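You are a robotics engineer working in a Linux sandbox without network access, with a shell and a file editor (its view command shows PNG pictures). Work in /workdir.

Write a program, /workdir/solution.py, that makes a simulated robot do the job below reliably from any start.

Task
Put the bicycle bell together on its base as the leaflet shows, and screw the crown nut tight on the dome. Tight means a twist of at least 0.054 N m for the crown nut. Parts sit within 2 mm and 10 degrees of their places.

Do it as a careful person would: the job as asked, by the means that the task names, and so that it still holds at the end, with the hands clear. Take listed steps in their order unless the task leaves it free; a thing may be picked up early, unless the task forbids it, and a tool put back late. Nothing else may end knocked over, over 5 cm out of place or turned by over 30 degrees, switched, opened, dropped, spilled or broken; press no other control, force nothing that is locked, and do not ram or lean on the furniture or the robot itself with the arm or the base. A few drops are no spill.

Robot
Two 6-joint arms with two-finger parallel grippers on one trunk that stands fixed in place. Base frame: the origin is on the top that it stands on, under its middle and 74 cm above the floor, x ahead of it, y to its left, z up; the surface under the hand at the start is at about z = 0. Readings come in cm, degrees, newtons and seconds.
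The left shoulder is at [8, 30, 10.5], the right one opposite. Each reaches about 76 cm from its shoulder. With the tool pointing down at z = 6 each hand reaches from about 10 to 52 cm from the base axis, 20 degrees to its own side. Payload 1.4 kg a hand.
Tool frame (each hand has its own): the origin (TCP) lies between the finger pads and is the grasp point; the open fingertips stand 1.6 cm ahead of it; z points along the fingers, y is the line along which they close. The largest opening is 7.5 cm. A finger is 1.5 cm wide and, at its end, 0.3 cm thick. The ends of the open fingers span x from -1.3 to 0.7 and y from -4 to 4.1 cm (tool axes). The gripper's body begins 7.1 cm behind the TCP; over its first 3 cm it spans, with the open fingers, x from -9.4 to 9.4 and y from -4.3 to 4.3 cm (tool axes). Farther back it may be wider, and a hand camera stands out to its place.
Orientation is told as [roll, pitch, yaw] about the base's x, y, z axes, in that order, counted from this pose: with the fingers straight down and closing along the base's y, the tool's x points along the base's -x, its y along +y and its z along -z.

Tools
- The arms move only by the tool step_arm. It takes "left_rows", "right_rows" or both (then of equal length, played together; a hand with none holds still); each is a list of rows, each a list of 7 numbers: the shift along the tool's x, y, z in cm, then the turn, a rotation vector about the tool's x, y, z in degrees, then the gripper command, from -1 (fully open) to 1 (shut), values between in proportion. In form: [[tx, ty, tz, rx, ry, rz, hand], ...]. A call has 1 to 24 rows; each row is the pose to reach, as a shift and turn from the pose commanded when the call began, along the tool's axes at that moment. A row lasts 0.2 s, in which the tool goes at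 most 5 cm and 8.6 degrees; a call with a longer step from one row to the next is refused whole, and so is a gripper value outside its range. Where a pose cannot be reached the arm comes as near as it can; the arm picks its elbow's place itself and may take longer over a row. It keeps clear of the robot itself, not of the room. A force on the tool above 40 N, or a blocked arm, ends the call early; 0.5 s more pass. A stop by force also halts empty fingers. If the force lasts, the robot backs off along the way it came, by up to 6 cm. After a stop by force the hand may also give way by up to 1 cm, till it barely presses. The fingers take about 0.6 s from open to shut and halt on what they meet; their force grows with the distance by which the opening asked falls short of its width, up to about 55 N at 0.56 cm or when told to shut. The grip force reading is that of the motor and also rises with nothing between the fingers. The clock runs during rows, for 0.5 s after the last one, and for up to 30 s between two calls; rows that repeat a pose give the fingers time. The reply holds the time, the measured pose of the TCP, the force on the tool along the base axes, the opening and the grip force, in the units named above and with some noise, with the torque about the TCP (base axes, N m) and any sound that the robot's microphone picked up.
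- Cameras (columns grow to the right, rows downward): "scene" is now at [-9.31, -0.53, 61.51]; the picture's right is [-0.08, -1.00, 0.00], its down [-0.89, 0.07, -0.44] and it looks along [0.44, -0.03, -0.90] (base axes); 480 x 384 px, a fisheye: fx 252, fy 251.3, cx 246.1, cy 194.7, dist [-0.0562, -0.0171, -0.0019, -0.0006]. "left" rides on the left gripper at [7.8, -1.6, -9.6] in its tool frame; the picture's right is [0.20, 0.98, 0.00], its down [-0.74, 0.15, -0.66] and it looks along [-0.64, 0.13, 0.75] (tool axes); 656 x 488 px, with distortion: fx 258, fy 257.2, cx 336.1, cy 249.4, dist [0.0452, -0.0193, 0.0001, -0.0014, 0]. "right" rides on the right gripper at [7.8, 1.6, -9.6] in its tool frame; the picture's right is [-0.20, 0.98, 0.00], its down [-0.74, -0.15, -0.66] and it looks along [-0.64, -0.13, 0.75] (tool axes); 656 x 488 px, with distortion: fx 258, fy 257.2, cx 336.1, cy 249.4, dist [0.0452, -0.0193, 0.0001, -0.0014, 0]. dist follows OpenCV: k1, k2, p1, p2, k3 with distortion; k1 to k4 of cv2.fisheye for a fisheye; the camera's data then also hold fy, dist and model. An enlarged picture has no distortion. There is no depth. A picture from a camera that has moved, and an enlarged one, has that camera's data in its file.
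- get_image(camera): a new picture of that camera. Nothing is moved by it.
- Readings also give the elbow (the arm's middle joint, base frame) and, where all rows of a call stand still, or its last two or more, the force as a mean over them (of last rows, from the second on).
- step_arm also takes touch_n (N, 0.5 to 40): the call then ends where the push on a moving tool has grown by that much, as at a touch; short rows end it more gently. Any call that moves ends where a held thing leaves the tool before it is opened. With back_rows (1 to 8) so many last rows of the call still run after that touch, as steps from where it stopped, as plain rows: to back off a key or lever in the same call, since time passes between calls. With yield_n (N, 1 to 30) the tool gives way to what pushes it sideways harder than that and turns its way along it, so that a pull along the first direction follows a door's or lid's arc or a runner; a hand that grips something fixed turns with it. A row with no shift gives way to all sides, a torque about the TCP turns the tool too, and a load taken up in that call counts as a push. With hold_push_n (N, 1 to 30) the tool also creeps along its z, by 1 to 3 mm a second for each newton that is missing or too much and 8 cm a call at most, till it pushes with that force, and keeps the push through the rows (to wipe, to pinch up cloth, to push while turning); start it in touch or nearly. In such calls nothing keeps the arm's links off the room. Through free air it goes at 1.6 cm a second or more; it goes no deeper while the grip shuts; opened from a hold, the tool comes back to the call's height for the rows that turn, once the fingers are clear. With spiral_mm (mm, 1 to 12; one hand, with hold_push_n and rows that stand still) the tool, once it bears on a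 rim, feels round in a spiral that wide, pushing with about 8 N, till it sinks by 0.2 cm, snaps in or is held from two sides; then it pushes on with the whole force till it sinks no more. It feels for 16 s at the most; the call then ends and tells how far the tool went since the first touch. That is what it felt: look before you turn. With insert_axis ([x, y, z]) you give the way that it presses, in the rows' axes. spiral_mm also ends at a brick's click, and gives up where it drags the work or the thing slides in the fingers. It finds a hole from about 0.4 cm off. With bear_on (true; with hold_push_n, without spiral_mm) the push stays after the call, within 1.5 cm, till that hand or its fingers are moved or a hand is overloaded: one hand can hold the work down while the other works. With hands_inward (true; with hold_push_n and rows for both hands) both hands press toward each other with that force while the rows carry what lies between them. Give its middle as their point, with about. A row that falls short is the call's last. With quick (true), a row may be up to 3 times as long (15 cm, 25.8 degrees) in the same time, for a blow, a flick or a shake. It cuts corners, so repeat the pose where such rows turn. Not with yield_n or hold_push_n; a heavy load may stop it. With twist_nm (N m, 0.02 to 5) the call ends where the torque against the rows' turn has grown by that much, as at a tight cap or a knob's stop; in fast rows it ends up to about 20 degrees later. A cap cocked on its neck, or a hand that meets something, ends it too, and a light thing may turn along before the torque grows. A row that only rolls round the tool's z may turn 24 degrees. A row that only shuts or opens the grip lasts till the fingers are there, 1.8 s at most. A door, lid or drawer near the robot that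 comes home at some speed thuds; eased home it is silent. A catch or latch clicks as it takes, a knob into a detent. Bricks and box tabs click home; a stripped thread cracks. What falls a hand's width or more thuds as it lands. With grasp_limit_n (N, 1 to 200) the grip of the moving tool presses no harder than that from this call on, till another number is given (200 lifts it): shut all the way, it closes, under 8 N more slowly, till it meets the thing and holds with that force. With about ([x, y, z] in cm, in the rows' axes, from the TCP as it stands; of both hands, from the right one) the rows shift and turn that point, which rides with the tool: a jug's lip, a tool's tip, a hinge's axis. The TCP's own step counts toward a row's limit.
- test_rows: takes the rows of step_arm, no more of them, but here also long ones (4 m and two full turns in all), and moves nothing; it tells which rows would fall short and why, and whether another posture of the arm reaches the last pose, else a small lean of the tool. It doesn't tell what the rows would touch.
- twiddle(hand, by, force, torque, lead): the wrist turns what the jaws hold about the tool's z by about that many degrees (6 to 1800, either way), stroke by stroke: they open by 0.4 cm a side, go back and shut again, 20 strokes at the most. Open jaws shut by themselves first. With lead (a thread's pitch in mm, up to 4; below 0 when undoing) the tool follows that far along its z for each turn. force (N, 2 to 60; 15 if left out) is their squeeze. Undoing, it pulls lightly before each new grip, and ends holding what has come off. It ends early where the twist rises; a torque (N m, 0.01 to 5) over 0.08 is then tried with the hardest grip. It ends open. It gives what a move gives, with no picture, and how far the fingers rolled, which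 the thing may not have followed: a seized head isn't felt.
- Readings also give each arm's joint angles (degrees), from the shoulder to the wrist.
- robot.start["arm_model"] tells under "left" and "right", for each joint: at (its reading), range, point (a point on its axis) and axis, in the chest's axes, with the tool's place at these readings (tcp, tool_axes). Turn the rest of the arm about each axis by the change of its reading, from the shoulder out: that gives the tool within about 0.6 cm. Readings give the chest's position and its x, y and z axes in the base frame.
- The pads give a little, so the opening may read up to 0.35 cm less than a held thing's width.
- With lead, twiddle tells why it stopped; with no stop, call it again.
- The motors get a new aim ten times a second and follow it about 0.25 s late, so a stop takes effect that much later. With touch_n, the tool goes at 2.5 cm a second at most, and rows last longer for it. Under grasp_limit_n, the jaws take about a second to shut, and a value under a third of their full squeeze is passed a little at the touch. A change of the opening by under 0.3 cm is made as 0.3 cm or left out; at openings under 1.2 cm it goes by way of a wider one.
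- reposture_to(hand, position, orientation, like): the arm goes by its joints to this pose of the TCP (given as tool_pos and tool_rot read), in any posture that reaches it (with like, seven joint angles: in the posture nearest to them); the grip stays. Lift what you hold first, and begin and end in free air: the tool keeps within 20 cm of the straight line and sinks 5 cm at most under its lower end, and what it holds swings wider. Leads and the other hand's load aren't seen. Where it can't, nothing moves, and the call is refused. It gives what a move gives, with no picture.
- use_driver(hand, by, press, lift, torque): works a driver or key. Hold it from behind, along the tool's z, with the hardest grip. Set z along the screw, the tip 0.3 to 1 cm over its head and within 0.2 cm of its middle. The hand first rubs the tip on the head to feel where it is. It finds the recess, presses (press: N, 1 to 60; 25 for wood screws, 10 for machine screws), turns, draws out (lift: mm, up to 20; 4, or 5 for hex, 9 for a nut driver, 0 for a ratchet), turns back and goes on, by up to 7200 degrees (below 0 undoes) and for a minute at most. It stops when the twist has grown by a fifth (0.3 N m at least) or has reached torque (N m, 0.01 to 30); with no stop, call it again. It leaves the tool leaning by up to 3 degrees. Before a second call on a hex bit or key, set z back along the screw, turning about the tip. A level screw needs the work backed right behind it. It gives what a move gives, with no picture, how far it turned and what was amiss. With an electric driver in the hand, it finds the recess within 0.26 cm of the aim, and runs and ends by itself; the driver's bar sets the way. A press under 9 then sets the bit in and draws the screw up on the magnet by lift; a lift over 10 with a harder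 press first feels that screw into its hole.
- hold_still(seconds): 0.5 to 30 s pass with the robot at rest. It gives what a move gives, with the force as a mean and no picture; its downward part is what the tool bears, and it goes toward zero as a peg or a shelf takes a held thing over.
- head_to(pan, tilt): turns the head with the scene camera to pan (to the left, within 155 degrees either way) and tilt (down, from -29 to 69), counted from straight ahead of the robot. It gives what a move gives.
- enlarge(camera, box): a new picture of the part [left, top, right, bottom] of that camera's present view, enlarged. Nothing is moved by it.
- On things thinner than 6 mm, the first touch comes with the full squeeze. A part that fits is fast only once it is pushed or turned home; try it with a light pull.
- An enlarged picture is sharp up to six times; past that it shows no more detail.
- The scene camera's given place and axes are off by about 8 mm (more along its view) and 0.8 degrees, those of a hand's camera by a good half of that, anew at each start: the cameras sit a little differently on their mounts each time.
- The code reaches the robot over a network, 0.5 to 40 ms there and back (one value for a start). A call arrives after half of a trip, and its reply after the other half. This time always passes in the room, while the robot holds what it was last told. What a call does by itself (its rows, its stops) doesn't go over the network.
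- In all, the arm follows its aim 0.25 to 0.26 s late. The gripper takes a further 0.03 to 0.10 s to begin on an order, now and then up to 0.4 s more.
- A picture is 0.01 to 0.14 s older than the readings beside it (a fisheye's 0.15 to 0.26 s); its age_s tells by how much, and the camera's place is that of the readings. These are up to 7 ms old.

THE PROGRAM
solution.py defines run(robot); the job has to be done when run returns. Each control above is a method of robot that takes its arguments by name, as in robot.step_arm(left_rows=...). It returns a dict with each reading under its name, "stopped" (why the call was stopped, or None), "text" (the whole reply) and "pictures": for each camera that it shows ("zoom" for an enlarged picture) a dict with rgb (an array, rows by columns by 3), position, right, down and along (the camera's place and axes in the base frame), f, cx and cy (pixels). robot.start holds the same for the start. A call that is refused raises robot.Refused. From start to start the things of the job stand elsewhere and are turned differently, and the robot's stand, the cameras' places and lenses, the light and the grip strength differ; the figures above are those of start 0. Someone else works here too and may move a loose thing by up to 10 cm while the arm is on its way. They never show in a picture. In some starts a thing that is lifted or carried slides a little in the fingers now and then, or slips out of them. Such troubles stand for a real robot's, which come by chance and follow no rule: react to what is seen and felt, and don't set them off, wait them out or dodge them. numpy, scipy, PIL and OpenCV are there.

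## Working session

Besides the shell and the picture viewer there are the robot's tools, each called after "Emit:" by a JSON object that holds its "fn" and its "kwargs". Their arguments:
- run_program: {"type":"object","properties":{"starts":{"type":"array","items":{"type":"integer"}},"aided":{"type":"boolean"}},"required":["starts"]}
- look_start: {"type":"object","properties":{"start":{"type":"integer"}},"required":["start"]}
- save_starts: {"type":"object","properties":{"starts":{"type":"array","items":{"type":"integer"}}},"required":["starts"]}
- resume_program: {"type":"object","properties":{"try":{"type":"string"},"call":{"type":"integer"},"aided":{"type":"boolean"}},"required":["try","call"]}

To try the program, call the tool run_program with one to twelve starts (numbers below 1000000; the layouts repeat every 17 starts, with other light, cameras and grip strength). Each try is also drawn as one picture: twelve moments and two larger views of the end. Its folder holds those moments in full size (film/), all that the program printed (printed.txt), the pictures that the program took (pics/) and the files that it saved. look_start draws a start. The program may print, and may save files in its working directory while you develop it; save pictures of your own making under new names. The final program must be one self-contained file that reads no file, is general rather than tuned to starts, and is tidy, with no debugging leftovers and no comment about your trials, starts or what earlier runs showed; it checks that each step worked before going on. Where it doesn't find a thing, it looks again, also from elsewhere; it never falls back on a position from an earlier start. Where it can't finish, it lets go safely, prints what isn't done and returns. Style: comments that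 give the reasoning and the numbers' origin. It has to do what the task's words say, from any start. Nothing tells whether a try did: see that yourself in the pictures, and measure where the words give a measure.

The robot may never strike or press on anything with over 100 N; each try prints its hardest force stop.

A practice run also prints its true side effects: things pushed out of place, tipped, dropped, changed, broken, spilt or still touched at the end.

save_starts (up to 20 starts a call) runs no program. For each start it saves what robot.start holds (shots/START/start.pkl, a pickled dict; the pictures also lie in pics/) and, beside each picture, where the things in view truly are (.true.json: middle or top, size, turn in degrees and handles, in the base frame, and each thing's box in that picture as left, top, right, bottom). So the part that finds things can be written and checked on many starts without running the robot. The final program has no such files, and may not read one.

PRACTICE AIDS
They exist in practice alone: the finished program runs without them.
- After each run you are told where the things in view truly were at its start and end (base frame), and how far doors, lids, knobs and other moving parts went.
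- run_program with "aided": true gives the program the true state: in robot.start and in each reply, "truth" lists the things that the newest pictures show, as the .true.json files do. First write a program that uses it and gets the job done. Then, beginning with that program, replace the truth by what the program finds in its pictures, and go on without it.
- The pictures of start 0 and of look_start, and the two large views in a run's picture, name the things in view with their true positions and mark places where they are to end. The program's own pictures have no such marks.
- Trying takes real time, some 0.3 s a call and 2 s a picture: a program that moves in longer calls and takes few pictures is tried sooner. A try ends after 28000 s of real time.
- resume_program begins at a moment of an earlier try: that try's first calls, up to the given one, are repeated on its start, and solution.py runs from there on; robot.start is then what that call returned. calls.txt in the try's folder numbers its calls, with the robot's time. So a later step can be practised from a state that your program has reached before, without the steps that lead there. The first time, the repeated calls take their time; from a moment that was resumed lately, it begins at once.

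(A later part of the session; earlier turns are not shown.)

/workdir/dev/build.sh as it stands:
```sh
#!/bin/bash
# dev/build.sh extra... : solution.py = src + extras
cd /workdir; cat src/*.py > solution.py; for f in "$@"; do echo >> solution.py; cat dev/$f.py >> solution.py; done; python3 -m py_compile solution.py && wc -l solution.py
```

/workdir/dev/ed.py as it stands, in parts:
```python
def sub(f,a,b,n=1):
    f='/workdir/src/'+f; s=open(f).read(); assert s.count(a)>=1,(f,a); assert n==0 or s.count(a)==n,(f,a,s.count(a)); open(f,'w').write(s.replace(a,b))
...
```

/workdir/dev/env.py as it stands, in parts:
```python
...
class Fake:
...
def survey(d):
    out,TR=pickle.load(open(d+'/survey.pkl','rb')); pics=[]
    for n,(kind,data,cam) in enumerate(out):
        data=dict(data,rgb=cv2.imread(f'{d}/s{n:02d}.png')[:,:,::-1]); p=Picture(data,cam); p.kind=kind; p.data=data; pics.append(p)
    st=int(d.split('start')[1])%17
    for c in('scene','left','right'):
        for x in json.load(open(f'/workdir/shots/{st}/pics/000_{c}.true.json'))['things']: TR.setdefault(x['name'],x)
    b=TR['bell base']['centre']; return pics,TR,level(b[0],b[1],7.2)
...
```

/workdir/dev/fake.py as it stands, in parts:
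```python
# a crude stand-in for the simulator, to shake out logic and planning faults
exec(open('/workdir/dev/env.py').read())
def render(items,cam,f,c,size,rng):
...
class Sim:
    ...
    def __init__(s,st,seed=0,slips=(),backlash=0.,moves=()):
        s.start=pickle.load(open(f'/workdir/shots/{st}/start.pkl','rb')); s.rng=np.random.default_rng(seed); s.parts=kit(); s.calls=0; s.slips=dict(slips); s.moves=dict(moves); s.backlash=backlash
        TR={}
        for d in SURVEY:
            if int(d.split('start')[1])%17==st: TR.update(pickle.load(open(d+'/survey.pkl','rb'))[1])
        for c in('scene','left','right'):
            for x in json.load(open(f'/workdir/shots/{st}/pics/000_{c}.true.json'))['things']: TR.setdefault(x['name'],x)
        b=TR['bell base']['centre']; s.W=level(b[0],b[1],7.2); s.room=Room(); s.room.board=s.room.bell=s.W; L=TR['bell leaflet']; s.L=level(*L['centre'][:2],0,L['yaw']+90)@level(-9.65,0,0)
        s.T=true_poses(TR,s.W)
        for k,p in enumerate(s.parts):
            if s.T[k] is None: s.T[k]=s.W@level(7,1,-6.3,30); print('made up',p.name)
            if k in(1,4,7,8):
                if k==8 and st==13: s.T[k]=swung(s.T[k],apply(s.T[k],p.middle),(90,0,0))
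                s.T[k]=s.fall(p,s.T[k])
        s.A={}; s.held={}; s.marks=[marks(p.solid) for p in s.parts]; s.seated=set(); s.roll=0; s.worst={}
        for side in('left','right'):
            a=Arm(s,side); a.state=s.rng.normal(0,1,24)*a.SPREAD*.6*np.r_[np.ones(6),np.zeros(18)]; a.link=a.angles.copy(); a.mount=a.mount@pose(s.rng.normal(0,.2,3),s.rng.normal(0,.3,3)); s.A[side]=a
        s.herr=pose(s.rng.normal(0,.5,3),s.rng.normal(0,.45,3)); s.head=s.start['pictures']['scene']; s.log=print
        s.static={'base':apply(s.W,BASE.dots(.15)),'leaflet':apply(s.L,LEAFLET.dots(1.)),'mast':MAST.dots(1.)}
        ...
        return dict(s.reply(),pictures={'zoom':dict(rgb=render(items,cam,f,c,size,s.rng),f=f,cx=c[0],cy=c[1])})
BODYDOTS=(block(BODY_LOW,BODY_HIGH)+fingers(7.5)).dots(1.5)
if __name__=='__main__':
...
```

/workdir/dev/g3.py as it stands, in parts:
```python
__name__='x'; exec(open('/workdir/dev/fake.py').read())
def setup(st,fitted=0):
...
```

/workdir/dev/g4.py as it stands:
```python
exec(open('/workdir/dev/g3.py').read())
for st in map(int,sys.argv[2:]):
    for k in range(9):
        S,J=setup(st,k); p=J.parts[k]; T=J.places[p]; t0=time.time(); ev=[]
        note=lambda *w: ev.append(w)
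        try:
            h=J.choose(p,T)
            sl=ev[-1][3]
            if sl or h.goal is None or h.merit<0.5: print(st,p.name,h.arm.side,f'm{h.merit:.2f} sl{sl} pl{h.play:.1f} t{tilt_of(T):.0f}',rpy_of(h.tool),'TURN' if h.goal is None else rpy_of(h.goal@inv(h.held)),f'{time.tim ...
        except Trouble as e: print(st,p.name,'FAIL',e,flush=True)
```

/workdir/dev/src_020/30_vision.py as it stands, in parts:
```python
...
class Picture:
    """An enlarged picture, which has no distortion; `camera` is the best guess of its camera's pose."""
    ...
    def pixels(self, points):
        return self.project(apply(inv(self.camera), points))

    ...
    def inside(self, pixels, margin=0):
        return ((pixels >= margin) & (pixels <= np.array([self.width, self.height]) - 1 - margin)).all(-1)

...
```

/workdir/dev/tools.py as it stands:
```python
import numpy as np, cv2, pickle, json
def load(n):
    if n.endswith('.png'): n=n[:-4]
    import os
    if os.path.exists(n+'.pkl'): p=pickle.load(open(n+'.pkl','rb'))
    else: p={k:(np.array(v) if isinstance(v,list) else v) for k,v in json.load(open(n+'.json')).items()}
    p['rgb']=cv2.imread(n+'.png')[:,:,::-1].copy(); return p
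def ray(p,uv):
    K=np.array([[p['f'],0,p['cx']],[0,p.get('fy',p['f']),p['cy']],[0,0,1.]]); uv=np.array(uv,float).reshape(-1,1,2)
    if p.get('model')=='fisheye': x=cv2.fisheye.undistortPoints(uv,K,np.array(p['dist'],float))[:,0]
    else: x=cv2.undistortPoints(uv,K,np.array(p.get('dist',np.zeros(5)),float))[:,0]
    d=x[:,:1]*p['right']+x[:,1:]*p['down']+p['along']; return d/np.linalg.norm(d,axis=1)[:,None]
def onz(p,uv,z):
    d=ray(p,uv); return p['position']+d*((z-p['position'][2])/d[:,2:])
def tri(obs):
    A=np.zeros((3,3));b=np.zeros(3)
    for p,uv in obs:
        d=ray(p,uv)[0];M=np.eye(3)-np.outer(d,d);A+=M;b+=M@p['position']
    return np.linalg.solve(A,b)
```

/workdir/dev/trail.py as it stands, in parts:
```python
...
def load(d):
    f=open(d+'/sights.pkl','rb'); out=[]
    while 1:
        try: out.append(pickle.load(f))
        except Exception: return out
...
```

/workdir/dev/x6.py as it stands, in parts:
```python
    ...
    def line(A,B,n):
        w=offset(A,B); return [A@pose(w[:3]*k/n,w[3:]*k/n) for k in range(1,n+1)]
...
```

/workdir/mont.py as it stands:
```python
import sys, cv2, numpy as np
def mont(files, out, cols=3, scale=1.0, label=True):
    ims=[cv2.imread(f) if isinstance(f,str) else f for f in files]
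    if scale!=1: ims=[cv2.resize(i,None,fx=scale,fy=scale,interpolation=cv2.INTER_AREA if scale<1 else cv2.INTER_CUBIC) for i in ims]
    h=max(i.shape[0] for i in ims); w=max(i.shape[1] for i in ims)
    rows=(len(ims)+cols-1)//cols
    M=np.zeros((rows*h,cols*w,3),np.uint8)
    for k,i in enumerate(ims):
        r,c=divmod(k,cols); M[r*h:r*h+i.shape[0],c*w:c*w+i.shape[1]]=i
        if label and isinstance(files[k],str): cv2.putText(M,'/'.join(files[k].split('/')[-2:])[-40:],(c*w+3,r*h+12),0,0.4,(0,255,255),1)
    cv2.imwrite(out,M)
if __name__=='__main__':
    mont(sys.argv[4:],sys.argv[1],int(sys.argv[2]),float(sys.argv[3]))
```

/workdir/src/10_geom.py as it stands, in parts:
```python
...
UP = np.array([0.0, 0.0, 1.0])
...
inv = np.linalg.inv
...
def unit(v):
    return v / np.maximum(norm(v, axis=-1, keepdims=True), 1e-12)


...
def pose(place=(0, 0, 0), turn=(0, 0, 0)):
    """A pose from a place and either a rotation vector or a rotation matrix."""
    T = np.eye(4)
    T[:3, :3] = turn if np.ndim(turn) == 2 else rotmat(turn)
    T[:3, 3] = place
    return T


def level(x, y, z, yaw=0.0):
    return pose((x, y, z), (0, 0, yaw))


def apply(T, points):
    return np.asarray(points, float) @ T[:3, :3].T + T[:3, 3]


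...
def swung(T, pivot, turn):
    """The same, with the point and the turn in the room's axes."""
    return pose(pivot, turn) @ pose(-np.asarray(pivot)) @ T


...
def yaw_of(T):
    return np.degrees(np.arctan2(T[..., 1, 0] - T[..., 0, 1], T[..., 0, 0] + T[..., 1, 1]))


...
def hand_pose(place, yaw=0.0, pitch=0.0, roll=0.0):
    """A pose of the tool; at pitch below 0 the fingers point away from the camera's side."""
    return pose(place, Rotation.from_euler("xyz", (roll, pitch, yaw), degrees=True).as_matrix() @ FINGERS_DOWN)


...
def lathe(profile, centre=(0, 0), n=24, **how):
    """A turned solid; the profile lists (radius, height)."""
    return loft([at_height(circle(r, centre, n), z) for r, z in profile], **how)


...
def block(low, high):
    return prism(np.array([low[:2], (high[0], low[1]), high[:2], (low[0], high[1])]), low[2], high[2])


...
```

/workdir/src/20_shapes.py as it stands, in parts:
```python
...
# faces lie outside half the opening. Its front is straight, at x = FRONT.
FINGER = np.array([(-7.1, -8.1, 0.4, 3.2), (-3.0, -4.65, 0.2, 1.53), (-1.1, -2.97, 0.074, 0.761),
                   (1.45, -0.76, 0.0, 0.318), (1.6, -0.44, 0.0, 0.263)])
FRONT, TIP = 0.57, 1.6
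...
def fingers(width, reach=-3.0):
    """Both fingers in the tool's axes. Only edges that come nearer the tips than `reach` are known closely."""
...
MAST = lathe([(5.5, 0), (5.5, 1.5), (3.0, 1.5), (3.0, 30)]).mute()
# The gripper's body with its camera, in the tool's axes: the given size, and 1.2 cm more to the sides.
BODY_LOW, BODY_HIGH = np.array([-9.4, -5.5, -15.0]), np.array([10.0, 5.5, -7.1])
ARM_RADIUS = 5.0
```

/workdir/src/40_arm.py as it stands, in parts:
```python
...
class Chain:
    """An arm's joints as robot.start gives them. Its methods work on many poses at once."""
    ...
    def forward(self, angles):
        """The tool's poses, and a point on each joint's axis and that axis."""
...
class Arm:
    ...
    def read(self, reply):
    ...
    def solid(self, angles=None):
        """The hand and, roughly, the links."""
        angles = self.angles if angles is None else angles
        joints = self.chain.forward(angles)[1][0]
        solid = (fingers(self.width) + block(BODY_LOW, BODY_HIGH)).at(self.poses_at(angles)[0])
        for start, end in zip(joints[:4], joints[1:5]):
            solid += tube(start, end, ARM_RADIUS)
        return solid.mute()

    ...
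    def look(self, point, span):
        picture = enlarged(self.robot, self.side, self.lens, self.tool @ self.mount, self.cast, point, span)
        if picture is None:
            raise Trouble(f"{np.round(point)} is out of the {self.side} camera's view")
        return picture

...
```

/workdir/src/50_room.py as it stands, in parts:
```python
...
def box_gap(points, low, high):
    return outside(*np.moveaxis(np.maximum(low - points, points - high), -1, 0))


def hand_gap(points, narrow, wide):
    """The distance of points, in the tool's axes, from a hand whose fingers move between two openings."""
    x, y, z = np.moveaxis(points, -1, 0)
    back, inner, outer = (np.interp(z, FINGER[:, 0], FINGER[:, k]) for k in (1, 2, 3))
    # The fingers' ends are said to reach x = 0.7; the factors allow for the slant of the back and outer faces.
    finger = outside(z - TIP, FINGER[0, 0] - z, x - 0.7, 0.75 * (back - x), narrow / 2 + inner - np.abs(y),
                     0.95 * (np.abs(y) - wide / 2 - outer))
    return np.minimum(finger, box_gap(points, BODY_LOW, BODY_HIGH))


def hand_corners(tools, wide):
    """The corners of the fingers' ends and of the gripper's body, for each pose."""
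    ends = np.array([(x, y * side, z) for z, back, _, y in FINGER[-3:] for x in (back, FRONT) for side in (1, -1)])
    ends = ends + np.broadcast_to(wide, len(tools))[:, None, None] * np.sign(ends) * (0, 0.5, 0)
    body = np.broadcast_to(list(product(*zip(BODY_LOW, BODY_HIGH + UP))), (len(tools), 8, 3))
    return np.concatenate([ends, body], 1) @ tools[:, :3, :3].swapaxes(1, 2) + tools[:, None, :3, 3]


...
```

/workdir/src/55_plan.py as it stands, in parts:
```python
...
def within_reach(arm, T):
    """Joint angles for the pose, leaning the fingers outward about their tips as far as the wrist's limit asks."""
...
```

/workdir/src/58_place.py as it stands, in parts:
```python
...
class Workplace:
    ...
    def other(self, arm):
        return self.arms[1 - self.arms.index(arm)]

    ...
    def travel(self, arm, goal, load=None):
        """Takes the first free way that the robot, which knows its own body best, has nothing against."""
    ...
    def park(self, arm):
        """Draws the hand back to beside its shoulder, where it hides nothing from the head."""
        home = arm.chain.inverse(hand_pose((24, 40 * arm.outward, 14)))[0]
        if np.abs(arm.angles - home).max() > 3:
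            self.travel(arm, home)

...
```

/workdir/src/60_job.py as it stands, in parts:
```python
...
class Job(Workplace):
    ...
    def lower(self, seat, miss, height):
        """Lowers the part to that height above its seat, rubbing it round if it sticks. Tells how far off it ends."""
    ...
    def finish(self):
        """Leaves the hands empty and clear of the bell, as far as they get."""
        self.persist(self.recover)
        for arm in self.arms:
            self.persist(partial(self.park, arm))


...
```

View /tmp/v.png

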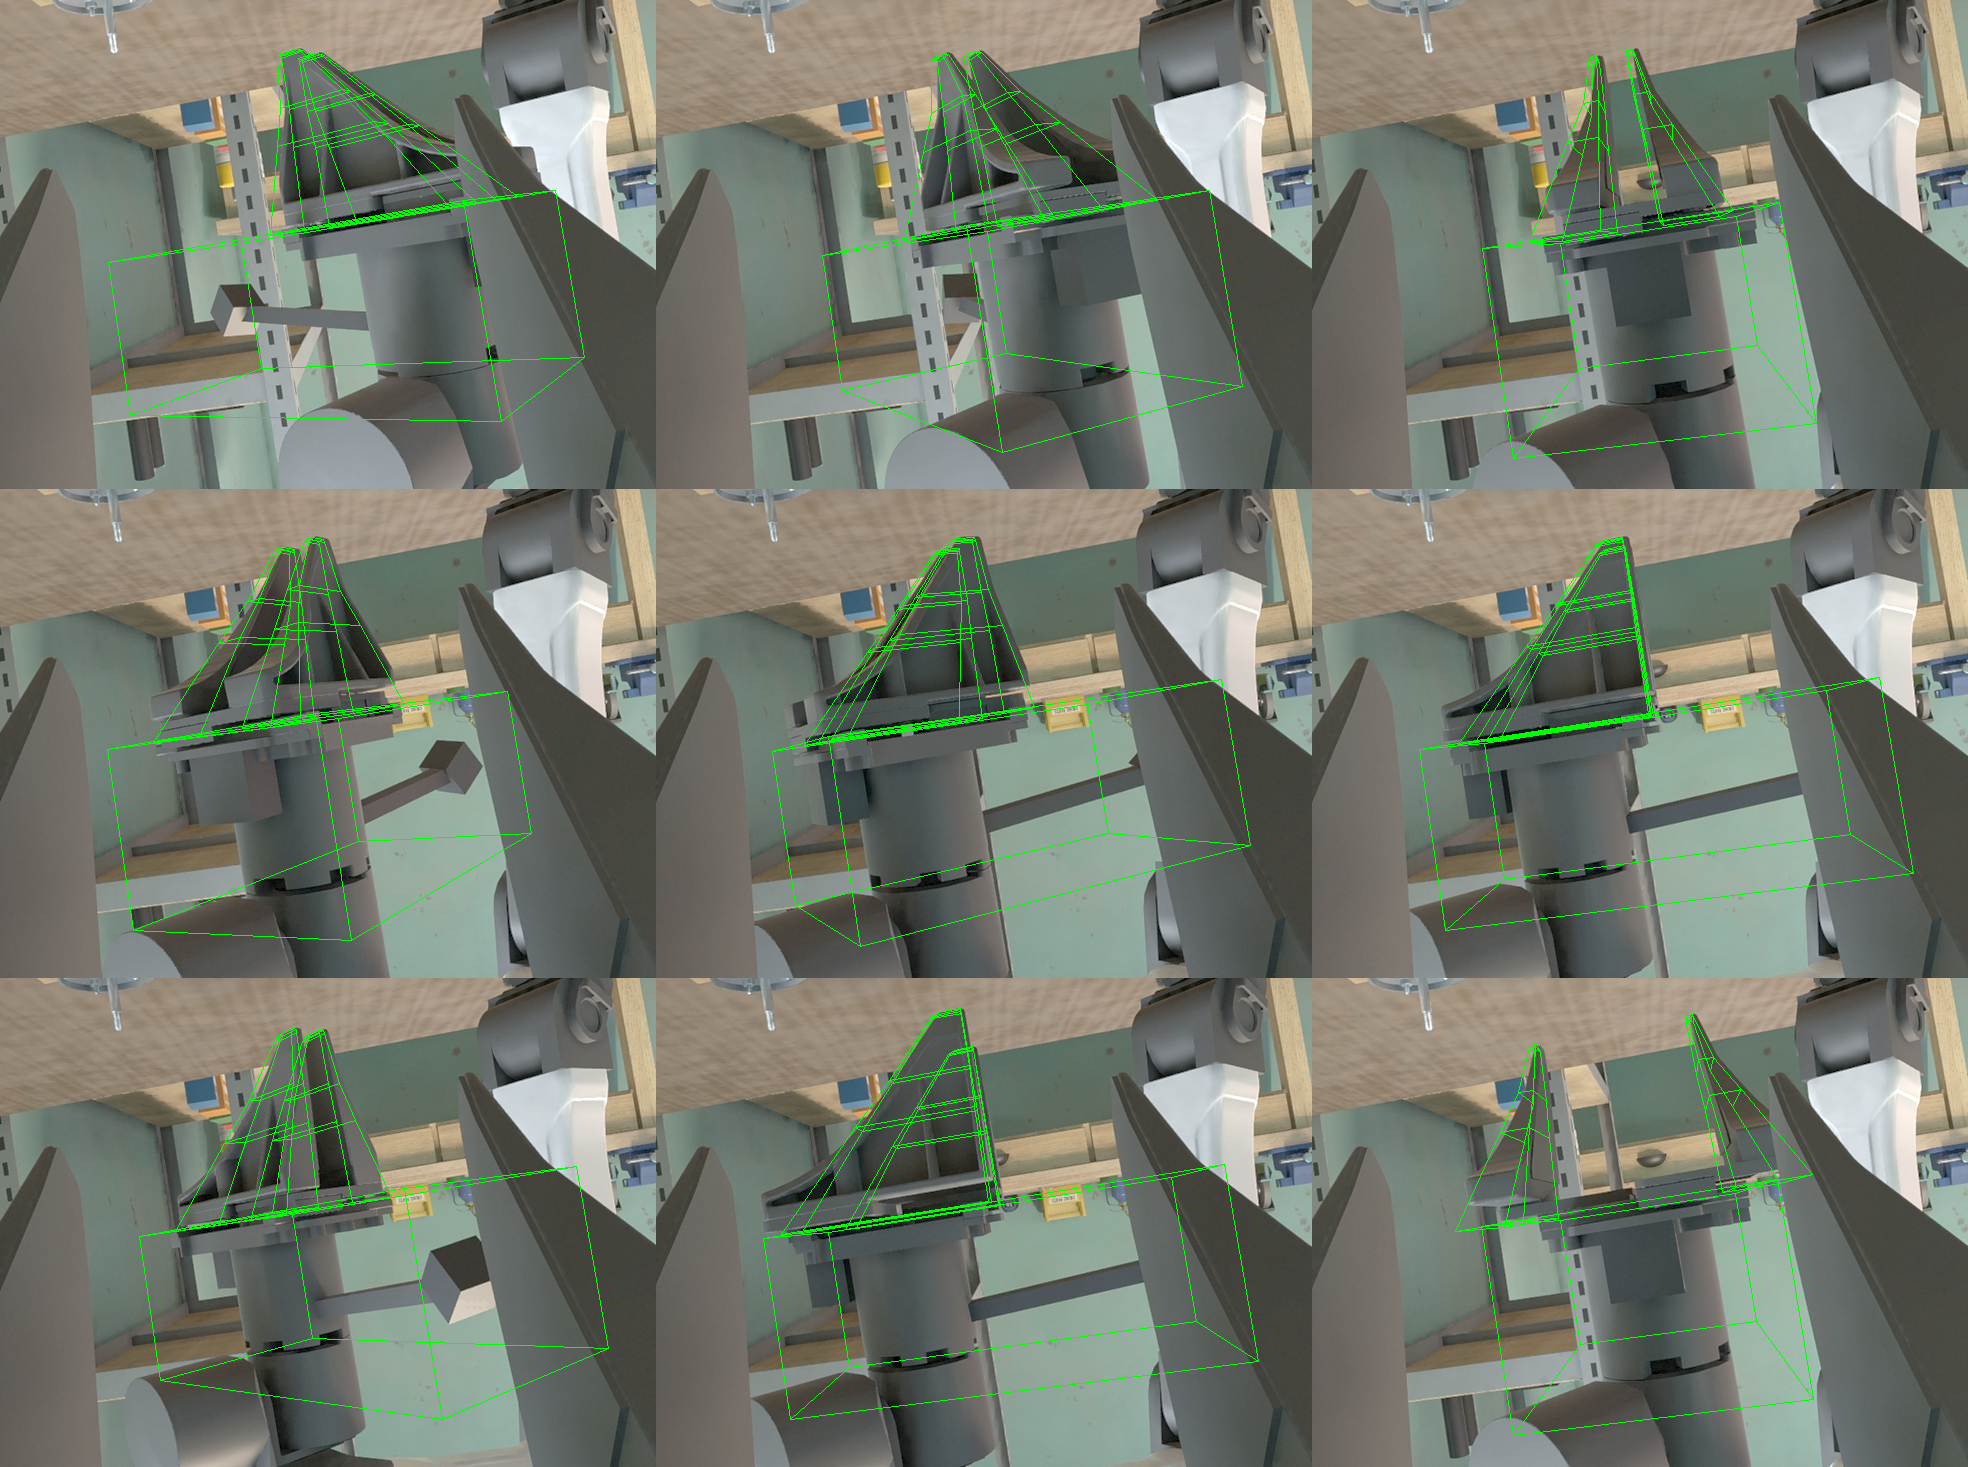

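```bash
cd /workdir && cat > /tmp/v3.py <<'EOF'
exec(open('/workdir/dev/env.py').read())
D=pickle.load(open('runs/024_start14/hand.pkl','rb')); ims=[]
def rect(k,axis,at):
    rgb,cam,f,c,tool,w,yaw,ang=D[k]; p=Picture(dict(rgb=rgb,f=f[0],fy=f[1],cx=c[0],cy=c[1]),cam); s=30
    a,z=np.meshgrid(np.arange(-12,12,1/s),np.arange(-20,3,1/s)); P=np.stack([a,np.full_like(a,at),z] if axis=='x' else [np.full_like(a,at),a,z],-1)
    im=np.ascontiguousarray(np.clip((p.read(p.pixels(apply(tool,P)))/255.)**.55*255,0,255).astype(np.uint8)[:,:,::-1])
    for v in range(-12,13,2): cv2.line(im,((v+12)*s,0),((v+12)*s,im.shape[0]),(0,200,0),1); cv2.putText(im,str(v),((v+12)*s+2,12),0,.45,(0,0,255),1)
    for v in range(-20,3,2): cv2.line(im,(0,(v+20)*s),(im.shape[1],(v+20)*s),(0,200,0),1); cv2.putText(im,str(v),(2,(v+20)*s-2),0,.45,(0,0,255),1)
    return im
cv2.imwrite('/tmp/v.png',np.vstack([np.hstack([rect(5,'x',-2),rect(7,'x',-4)]),np.hstack([rect(2,'y',-6),rect(8,'y',-6)])]))
# the camera cube's centre
A=[];b=[]
for k,u in ((0,(238,310)),(3,(450,767-489)),(6,(460,1279-978))):
    rgb,cam,f,c,tool,w,yaw,ang=D[k]; C=inv(tool)@cam; r=unit(C[:3,:3]@np.r_[(np.array(u)-c)/f,1]); M=np.eye(3)-np.outer(r,r); A.append(M); b.append(M@C[:3,3])
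print(np.linalg.lstsq(np.vstack(A),np.concatenate(b),rcond=None)[:2])
S=Fake(14); ch=Chain(S.start,'left'); T,P,AX=ch.forward(ch.rest); print(apply(inv(T[0]),P[0]))
EOF
python3 /tmp/v3.py
```

```text
(array([  8.593,  -2.071, -10.832]), array([0.158]))
[[ 33.747   0.305   6.89 ]
 [ 31.754   0.28    2.797]
 [ 20.658   0.142 -21.163]
 [ -4.407  -0.023 -24.028]
 [ -8.35   -0.022 -16.625]
 [ -4.406   0.006 -13.098]]
```

View /tmp/v.png

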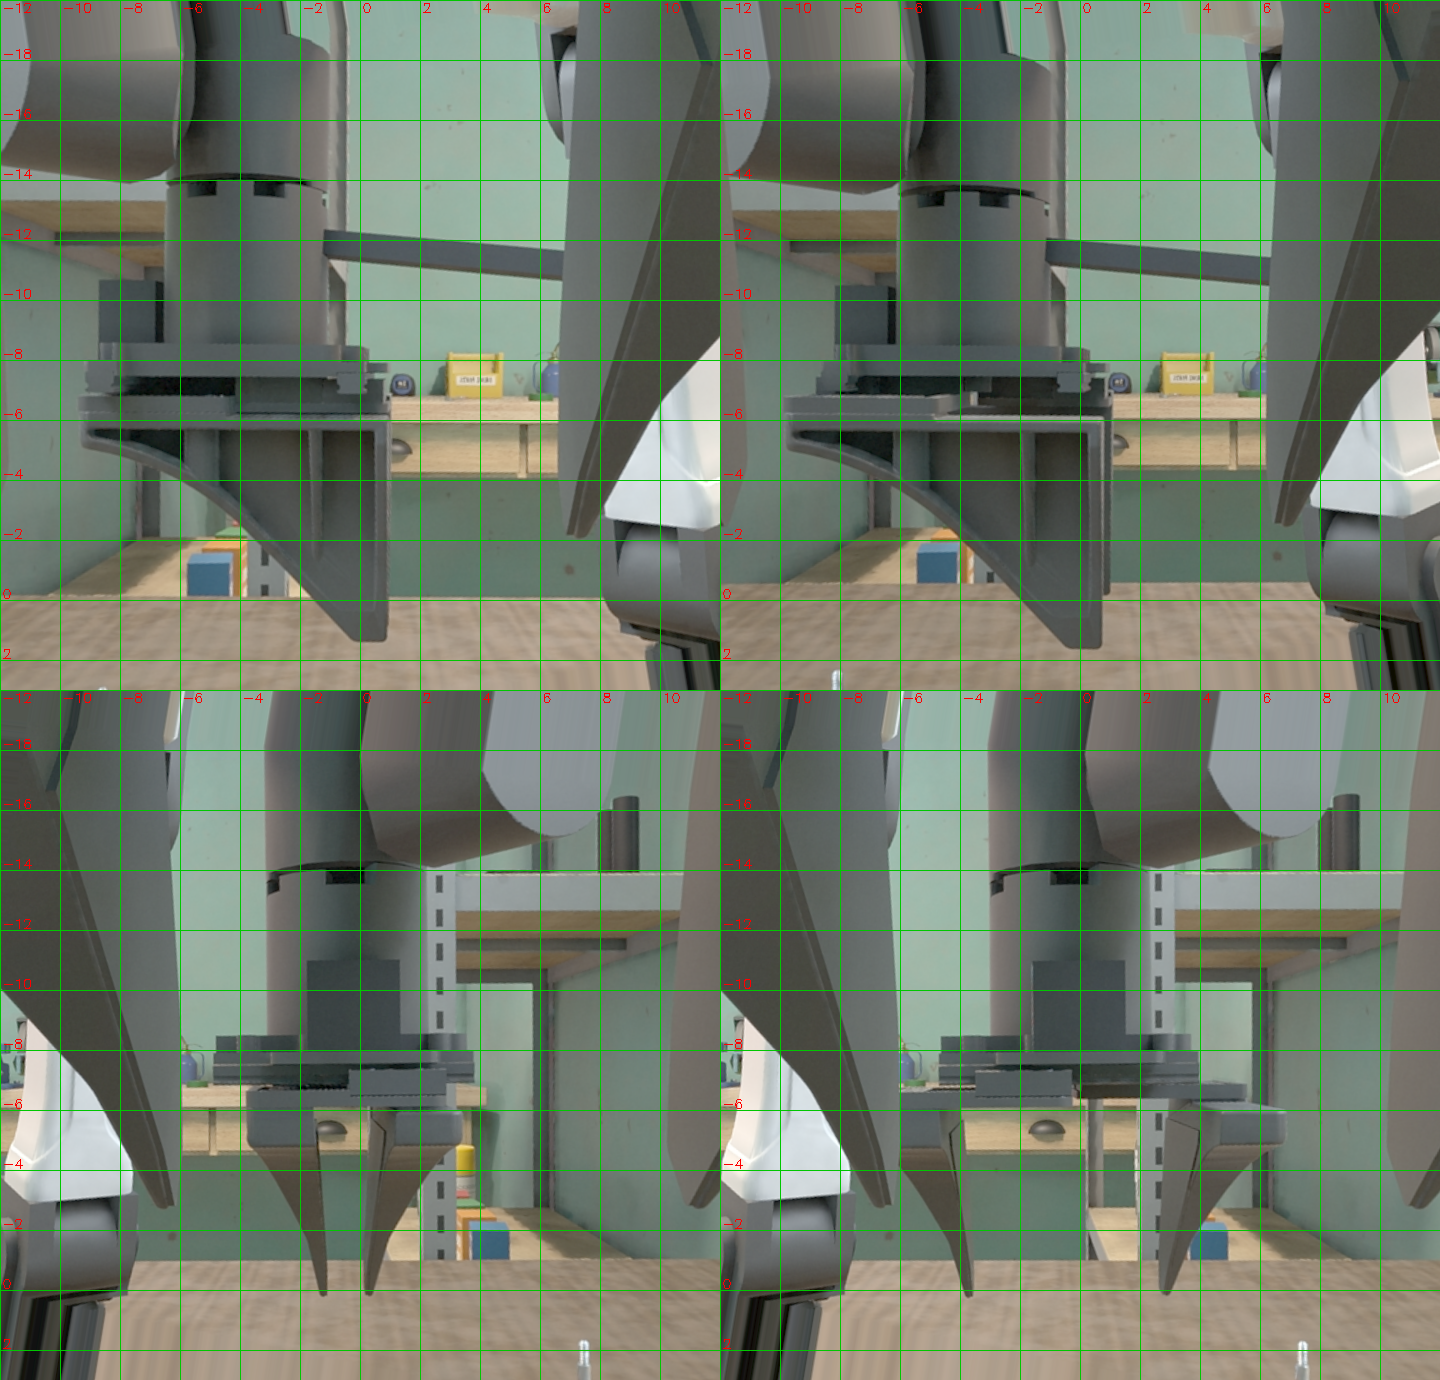

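```bash
cd /workdir && cat > /tmp/e3.py <<'EOF'
exec(open('/workdir/dev/ed.py').read())
S='20_shapes.py'
sub(S,'''FINGER = np.array([(-7.1, -8.1, 0.4, 3.2), (-3.0, -4.65, 0.2, 1.53), (-1.1, -2.97, 0.074, 0.761),
                   (1.45, -0.76, 0.0, 0.318), (1.6, -0.44, 0.0, 0.263)])''','''FINGER = np.array([(-6.7, -9.4, 0.4, 3.0), (-5.0, -9.4, 0.3, 3.0), (-4.1, -6.3, 0.25, 2.2), (-3.0, -4.65, 0.2, 1.53),
                   (-1.1, -2.97, 0.074, 0.761), (1.45, -0.76, 0.0, 0.318), (1.6, -0.44, 0.0, 0.263)])''')
sub(S,'''# The gripper's body with its camera, in the tool's axes: the given size, and 1.2 cm more to the sides.
BODY_LOW, BODY_HIGH = np.array([-9.4, -5.5, -15.0]), np.array([10.0, 5.5, -7.1])
''','''# Boxes around the gripper's body and around the camera on its stalk, in the tool's axes, as the other hand sees them.
BODY = np.array([[(-9.4, -4.4, -15.0), (1.0, 4.4, -6.0)], [(1.0, -3.8, -12.8), (10.5, 3.8, -8.9)]])
''')
R='50_room.py'
sub(R,'return np.minimum(finger, box_gap(points, BODY_LOW, BODY_HIGH))','return np.minimum(finger, np.minimum(*(box_gap(points, *box) for box in BODY.astype(points.dtype))))')
sub(R,'''    """The corners of the fingers' ends and of the gripper's body, for each pose."""
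    ends = np.array([(x, y * side, z) for z, back, _, y in FINGER[-3:] for x in (back, FRONT) for side in (1, -1)])
''','''    """The corners of the fingers and of the gripper's body, for each pose."""
    ends = np.array([(x, y * side, z) for z, back, _, y in FINGER[[1, -3, -2, -1]] for x in (back, FRONT) for side in (1, -1)])
''')
sub(R,'''    body = np.broadcast_to(list(product(*zip(BODY_LOW, BODY_HIGH + UP))), (len(tools), 8, 3))
    return np.concatenate([ends, body], 1) @ tools[:, :3, :3].swapaxes(1, 2) + tools[:, None, :3, 3]
''','''    body = np.broadcast_to([corner for box in BODY for corner in product(*box.T)], (len(tools), 16, 3))
    corners = np.concatenate([ends, body], 1)
    # What lies far from the fingertips is less closely known, and counts as 0.5 cm lower.
    return corners @ tools[:, :3, :3].swapaxes(1, 2) + tools[:, None, :3, 3] - 0.5 * (corners[..., 2:] < -3) * UP
''')
sub('40_arm.py','(fingers(self.width) + block(BODY_LOW, BODY_HIGH))','(fingers(self.width) + block(*BODY[0]) + block(*BODY[1]))')
s=open('/workdir/dev/fake.py').read()
s=s.replace("block(BODY_LOW,BODY_HIGH)","block(*BODY[0])+block(*BODY[1])")
s=s.replace("if k==8 and st==13: s.T[k]=swung(s.T[k],apply(s.T[k],p.middle),(90,0,0))","if k==8 and st==13: s.T[k]=pose((43.5,8.2,.69),(0,90,0))")
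open('/workdir/dev/fake.py','w').write(s)
EOF
python3 /tmp/e3.py; grep -n "BODY_\|MOST_LEAN" src/*.py
(OMP_NUM_THREADS=1 python3 dev/g4.py x 0 1 2 3 4 5 6 7 8 > /tmp/a.txt 2>&1 & OMP_NUM_THREADS=1 python3 dev/g4.py x 9 10 11 12 13 14 15 16 > /tmp/b.txt 2>&1; wait); cat /tmp/a.txt /tmp/b.txt | grep -v "made up"; OMP_NUM_THREADS=1 python3 dev/g5.py w 2>&1 | grep -v "made up" | head -30
```

```text
src/55_plan.py:7:MOST_LEAN = 43.0  # beyond that, the gripper's body comes lower than its fingertips
src/55_plan.py:42:def rate_tools(room, arm, part, tools, widths, play, lift, most_lean=MOST_LEAN, slack=0.0):
src/55_plan.py:118:            merits = taking.max(1) - self.part.flaws - 0.01 * lean - 0.1 * np.maximum(lean - MOST_LEAN, 0)
src/60_job.py:201:                                          MOST_LEAN + 10, slack) - costs - 1.5 * drop for drop in drops])
9 lever spring left m1.62 sl0.08 pl0.4 t7 [ 4.  0. 74.] [  11.    0. -171.] 0.2s
10 lever spring right m0.66 sl0.08 pl0.4 t21 [  3. -15. -29.] TURN 0.7s
12 lever spring right m1.20 sl0.0 pl1.2 t7 [-1. -5. 28.] TURN 0.1s
13 lever spring left m1.25 sl0.0 pl1.4 t9 [-3.  0.  1.] TURN 0.1s
13 crown nut left m-5.97 sl0.0 pl1.4 t92 [  1. -13.  -0.] TURN 0.1s
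16 rotor arm FAIL no hand can take the rotor arm as it lies
== 10 lever spring [ 38.705 -17.583   0.474] 21 [ 27.97    2.94  145.863] [ 10.705 -10.583  -6.726] dome [ 31.8 -29.8   0. ]
left n 1695 headroom max 0.51 leeway max 63.4 1209 120 link 10.34
    base gap -2.45 -1.26 0 link 7.71 11.64 120
    leaflet gap -1.17 2.7 93 link 4.06 12.49 120
    thumb lever gap -2.01 0.38 12 link 10.18 13.91 120
right n 1695 headroom max 0.51 leeway max 53.3 1209 574 link 9.09
    base gap -2.72 9.0 302 link 0.45 21.15 574
    leaflet gap -4.73 3.07 165 link -4.7 12.16 367
    thumb lever gap -2.01 9.0 432 link 2.77 23.01 574
== 13 crown nut [43.5    8.201  0.614] 92 [ 0.796 91.705  0.664] [10.5   10.201 -6.586] dome [33.  -2.   7.7]
left n 300 headroom max 0.31 leeway max 64.4 150 44 link 10.85
    base gap -1.15 7.88 40 link 6.74 20.01 44
    leaflet gap -2.47 3.1 24 link -2.06 12.24 38
right n 300 headroom max 0.31 leeway max 59.9 150 17 link 10.9
    base gap -1.15 1.27 13 link 8.51 11.74 17
    leaflet gap -0.9 3.1 14 link 3.78 12.37 17
== 16 rotor arm [ 6.8 -4.6  0. ] 0 [  0.   0. -90.] [-16.2  -7.6  -7.2] dome [ 28. -20.   0.]
left n 136 headroom max 1.0 leeway max 27.5 126 36 link 7.03
    mast gap -3.3 0.46 2 link -2.41 8.77 18
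    base gap -1.6 9.0 28 link 4.71 25.09 36
right n 136 headroom max 1.0 leeway max 42.6 126 90 link 6.07
    mast gap -3.3 0.46 2 link -4.65 11.83 42
    base gap -1.6 9.0 82 link 0.35 24.63 90
== 12 lever spring [ 41.816 -13.429   0.9  ] 7 [   2.729   -9.212 -152.749] [  8.816 -11.429  -6.3  ] dome [ 31.6 -23.5   0. ]
left n 1726 headroom max 0.17 leeway max 33.5 1271 227 link 11.36
    leaflet gap -2.15 5.75 200 link 3.19 17.3 227
right n 1726 headroom max 0.17 leeway max 59.6 1271 447 link 12.99
    base gap -1.89 7.63 439 link 3.67 19.05 447
    leaflet gap -1.56 5.37 362 link -0.44 15.26 445
    thumb lever gap -0.94 9.0 444 link 5.77 21.73 447
```

```bash
cd /workdir && cat > /tmp/v4.py <<'EOF'
exec(open('/workdir/dev/env.py').read())
ims=[]
M=lathe([(5.5, 0), (5.5, 1.5), (3.0, 1.5), (3.0, 15),(3.01,15),(3,30)],n=16)
c=[]
for st in (118,112,115):
    pics,TR,W=survey(f'/workdir/runs/019_start{st}')
    for p in pics:
        pt=np.array((0,0,5.)); u=p.pixels(pt); d=apply(inv(p.camera),pt)[2]
        if d>0 and p.inside(u,40): c.append((p.kind!='scene',p.f[0]/d,p,st))
c.sort(key=lambda x:(-x[0],-x[1]))
print([(a,round(b,1),st) for a,b,p,st in c])
for _,s,p,st in c[:3]+[x for x in c if not x[0]][:1]:
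    im=np.ascontiguousarray(np.clip((p.rgb/255)**.6*255,0,255).astype(np.uint8)[:,:,::-1]); print(p.camera[:3,3])
    for a,b in M.ends:
        if apply(inv(p.camera),[a,b])[:,2].min()>1: u,v=p.pixels(np.array([a,b])).astype(int); cv2.line(im,tuple(map(int,u)),tuple(map(int,v)),(0,255,0),1)
    ims.append(cv2.resize(im,(int(im.shape[1]*480/im.shape[0]),480)))
cv2.imwrite('/tmp/v.png',np.hstack(ims))
EOF
python3 /tmp/v4.py
```

```text
[(True, np.float64(20.2), 118), (True, np.float64(20.0), 115), (True, np.float64(19.9), 112), (True, np.float64(4.9), 112), (True, np.float64(4.9), 118), (True, np.float64(4.9), 115)]
[-8.19 -0.   62.6 ]
[-8.19  0.01 62.59]
[-8.18  0.01 62.61]
```

View /tmp/v.png

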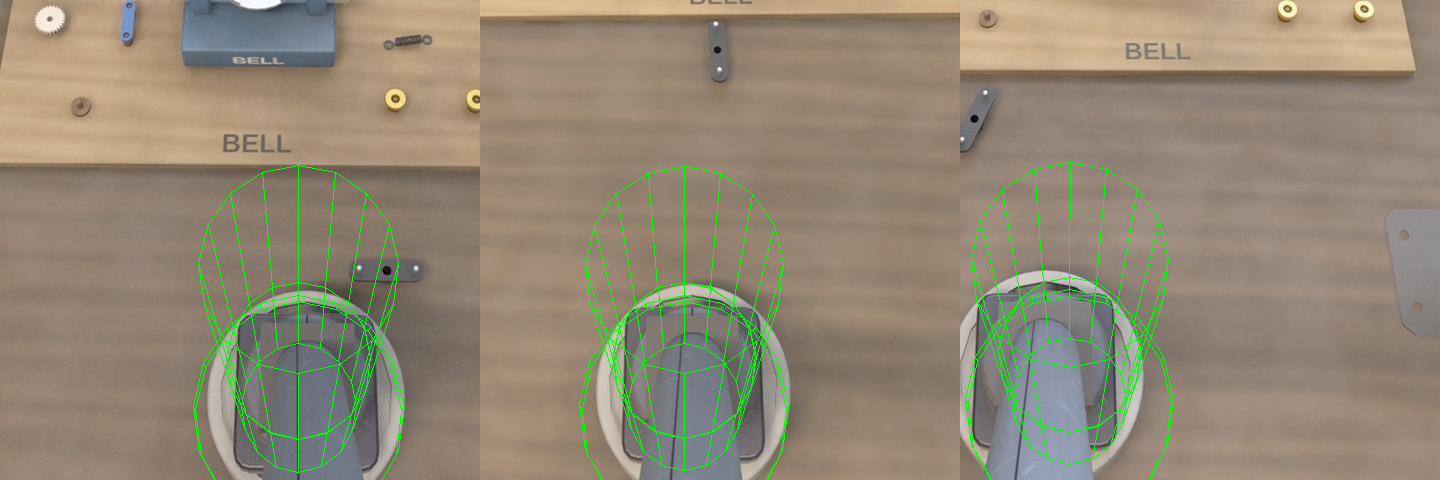

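```bash
cd /workdir && cat > dev/x7.py <<'EOF'
def run(robot):
    J=Job(robot); J.survey(); L,R=J.arms; out=[]
    for arm,pos,yaw,pitch in ((R,(22,-22,16),140,-40),(R,(20,-24,14),120,-45),(R,(20,-16,14),-150,0),(L,(22,22,16),-140,-40),(L,(20,24,14),-120,-45),(L,(24,6,16),-100,-20),(R,(12,-12,13),100,-45),(R,(12,-12,13),80,-45)):
            try:
                J.park(J.other(arm))
                J.travel(arm,within_reach(arm,hand_pose(pos,yaw,pitch)))
                p=arm.look((0,0,8),14); out.append((p.rgb.astype(np.uint8),p.camera,p.f,p.centre))
            except Trouble as t: print(yaw,t)
    pickle.dump(out,open('hand.pkl','wb'))
    J.finish()
EOF
dev/build.sh x3 x7
```

```text
2368 solution.py
```

Emit:
{"fn": "run_program", "kwargs": {"starts": [14]}}

```text
start 14: the program ran to its end; ended at 88 s after 67 calls; force stops 0; side effects: none; picture: runs/025_start14/film.png
truly, at the start (base frame, cm): thumb lever middle [38.7, 21.5, 2.2], turned -90.0 degrees; lever spring middle [37.0, -10.4, 0.3], turned 68.0 degrees; double gear middle [32.0, 21.5, 1.8], turned -90.0 degrees; rotor arm middle [18.9, 3.2, 1.0], turned 62.0 degrees; bell dome middle [41.5, 8.6, 2.0], turned -95.0 degrees; bell base middle [33.0, 8.0, 5.6], turned -90.0 degrees; bell board middle [33.0, 8.0, 1.0], turned -90.0 degrees; bell leaflet middle [59.1, 3.9, 13.3], turned -82.0 degrees
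truly, at the end (base frame, cm): thumb lever middle [38.7, 21.5, 2.2], turned -90.0 degrees; lever spring middle [37.0, -10.4, 0.3], turned 68.0 degrees; double gear middle [32.0, 21.5, 1.8], turned -90.0 degrees; rotor arm middle [18.9, 3.2, 1.0], turned 62.0 degrees; bell dome middle [41.5, 8.6, 2.0], turned -95.0 degrees; bell base middle [33.0, 8.0, 5.6], turned -90.0 degrees; bell board middle [33.0, 8.0, 1.0], turned -90.0 degrees
140 the right hand can't reach [ 21.2 -21.3  14.8]
120 the right hand can't reach [ 19.4 -23.   12.9]
-150 the right hand can't reach [ 20.  -16.   12.4]
-140 the left hand can't reach [21.2 21.3 14.8]
-120 the left hand can't reach [19.4 23.  12.9]
80 the right hand has no free way
```

```bash
cd /workdir && cat > /tmp/v3.py <<'EOF'
exec(open('/workdir/dev/env.py').read())
D=pickle.load(open('runs/025_start14/hand.pkl','rb')); ims=[]
def rect(k):
    rgb,cam,f,c=D[k]; p=Picture(dict(rgb=rgb,f=f[0],fy=f[1],cx=c[0],cy=c[1]),cam); s=24; print(cam[:3,3])
    r=unit(np.cross(-cam[:3,3],UP)); print(r)
    a,z=np.meshgrid(np.arange(-14,14,1/s),np.arange(24,-4,-1/s)); P=a[...,None]*r+z[...,None]*UP
    im=np.ascontiguousarray(np.clip((p.read(p.pixels(P))/255.)**.55*255,0,255).astype(np.uint8)[:,:,::-1])
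    for v in range(-14,15,2): cv2.line(im,((v+14)*s,0),((v+14)*s,im.shape[0]),(0,200,0),1); cv2.putText(im,str(v),((v+14)*s+2,12),0,.45,(0,0,255),1)
    for v in range(-4,25,2): cv2.line(im,(0,(24-v)*s),(im.shape[1],(24-v)*s),(0,200,0),1); cv2.putText(im,str(v),(2,(24-v)*s-2),0,.45,(0,0,255),1)
    return im
cv2.imwrite('/tmp/v.png',np.hstack([rect(k) for k in range(len(D))]))
EOF
python3 /tmp/v3.py
```

```text
[24.231 16.227 22.501]
[-0.556  0.831  0.   ]
[ 12.617 -24.912  14.34 ]
[ 0.892  0.452 -0.   ]
```

View /tmp/v.png

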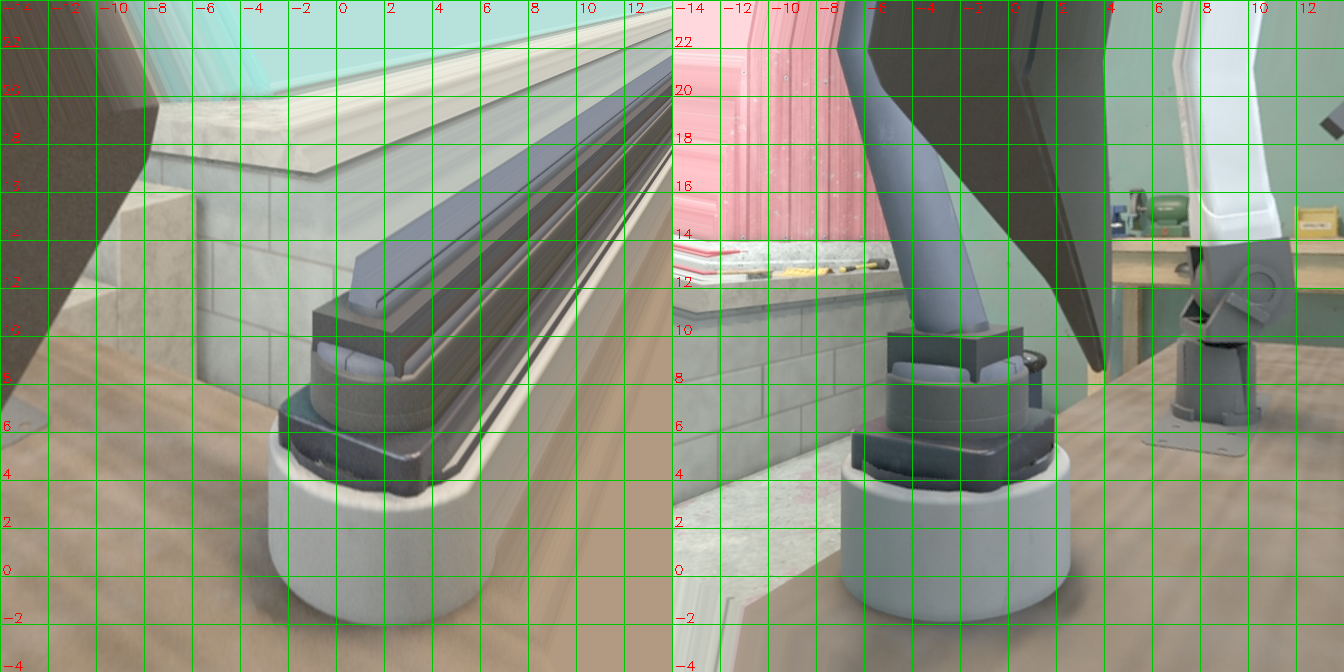

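```bash
cd /workdir && head -8 runs/025_start14/log.txt | cut -c1-200; cat > /tmp/v5.py <<'EOF'
exec(open('/workdir/dev/env.py').read())
import re
for d in sorted(glob.glob('runs/02[045]_start*')):
    st=int(d.split('start')[1])%17
    b=[x for x in json.load(open(f'/workdir/shots/{st}/pics/000_scene.true.json'))['things'] if x['name']=='bell base'][0]['centre']
    f=open(d+'/sights.pkl','rb'); last={}
    try:
        for k in range(8):
            s=pickle.load(f); last[s[0]]=s
    except EOFError: pass
    B=last['left'][4]; print(d,'frame err',(B[:2,3]-b[:2]).round(2),round(yaw_of(B),2),'origin in frame',apply(B@inv(level(b[0],b[1],7.2)),(0,0,0)).round(2))
EOF
python3 /tmp/v5.py
```

```text
#1 t0 c1 find base  sup 0.35 n 270 [ 1.76  0.64  0.96 -0.04  0.1  19.18]
#2 t0 c1 find base  sup 0.76 n 261 [ 2.27  1.04 -0.61 -0.21  0.89 -0.13]
#3 t0 c2 board 0.7821190646547242 sup 0.77 n 982 [-0.06 -0.02  0.07 -0.17  0.37 -0.05]
#4 t0 c2 leaflet  sup 1.00 n 348 [-0.06  5.21  0.22  0.12  0.42 38.15]
#5 t7 c2 check base  sup 0.69 n 260 [ 0.04  0.03 -0.    0.   -0.   -0.06]
#6 t7 c4 scan thumb lever 1.08 sup 0.77 n 240 [ 6.6  13.59 -5.46 -0.91 -0.56 -0.48]
#7 t7 c7 scan double gear 1.28 sup 0.73 n 185 [-0.87 13.61 -5.68  0.64 -1.77  6.82]
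#8 t7 c8 scan keeper link 1.15 sup 0.92 n 102 [-0.96  8.6  -5.42 11.74 -1.57 -0.38]
runs/020_start119 frame err [0.71 0.3 ] 0.34 origin in frame [0.7 0.1 0. ]
runs/020_start120 frame err [0.72 0.33] 0.36 origin in frame [0.67 0.15 0.  ]
runs/020_start121 frame err [0.88 0.87] 0.57 origin in frame [0.81 0.55 0.  ]
runs/020_start122 frame err [ 0.55 -0.74] -0.27 origin in frame [ 0.56 -0.61  0.  ]
runs/020_start123 frame err [1.02 0.56] 0.47 origin in frame [1.01 0.29 0.  ]
runs/020_start124 frame err [-0.53  0.12] 0.34 origin in frame [-0.6  -0.08  0.  ]
runs/020_start125 frame err [-0.28 -0.89] -0.63 origin in frame [-0.15 -0.53  0.  ]
runs/020_start126 frame err [-0.77  0.51] 0.53 origin in frame [-0.7  0.2  0. ]
runs/020_start128 frame err [-0.24 -0.8 ] -0.2 origin in frame [-0.22 -0.7   0.  ]
runs/020_start130 frame err [0.54 0.5 ] -0.52 origin in frame [0.52 0.8  0.  ]
runs/020_start132 frame err [-0.19  0.08] -0.06 origin in frame [-0.19  0.11  0.  ]
runs/020_start133 frame err [ 0.08 -0.16] -0.69 origin in frame [-0.02  0.23  0.  ]
runs/024_start14 frame err [-2.67  0.55] -0.11 origin in frame [-2.69  0.62  0.  ]
runs/025_start14 frame err [-2.69  0.56] -0.18 origin in frame [-2.72  0.67  0.  ]
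```

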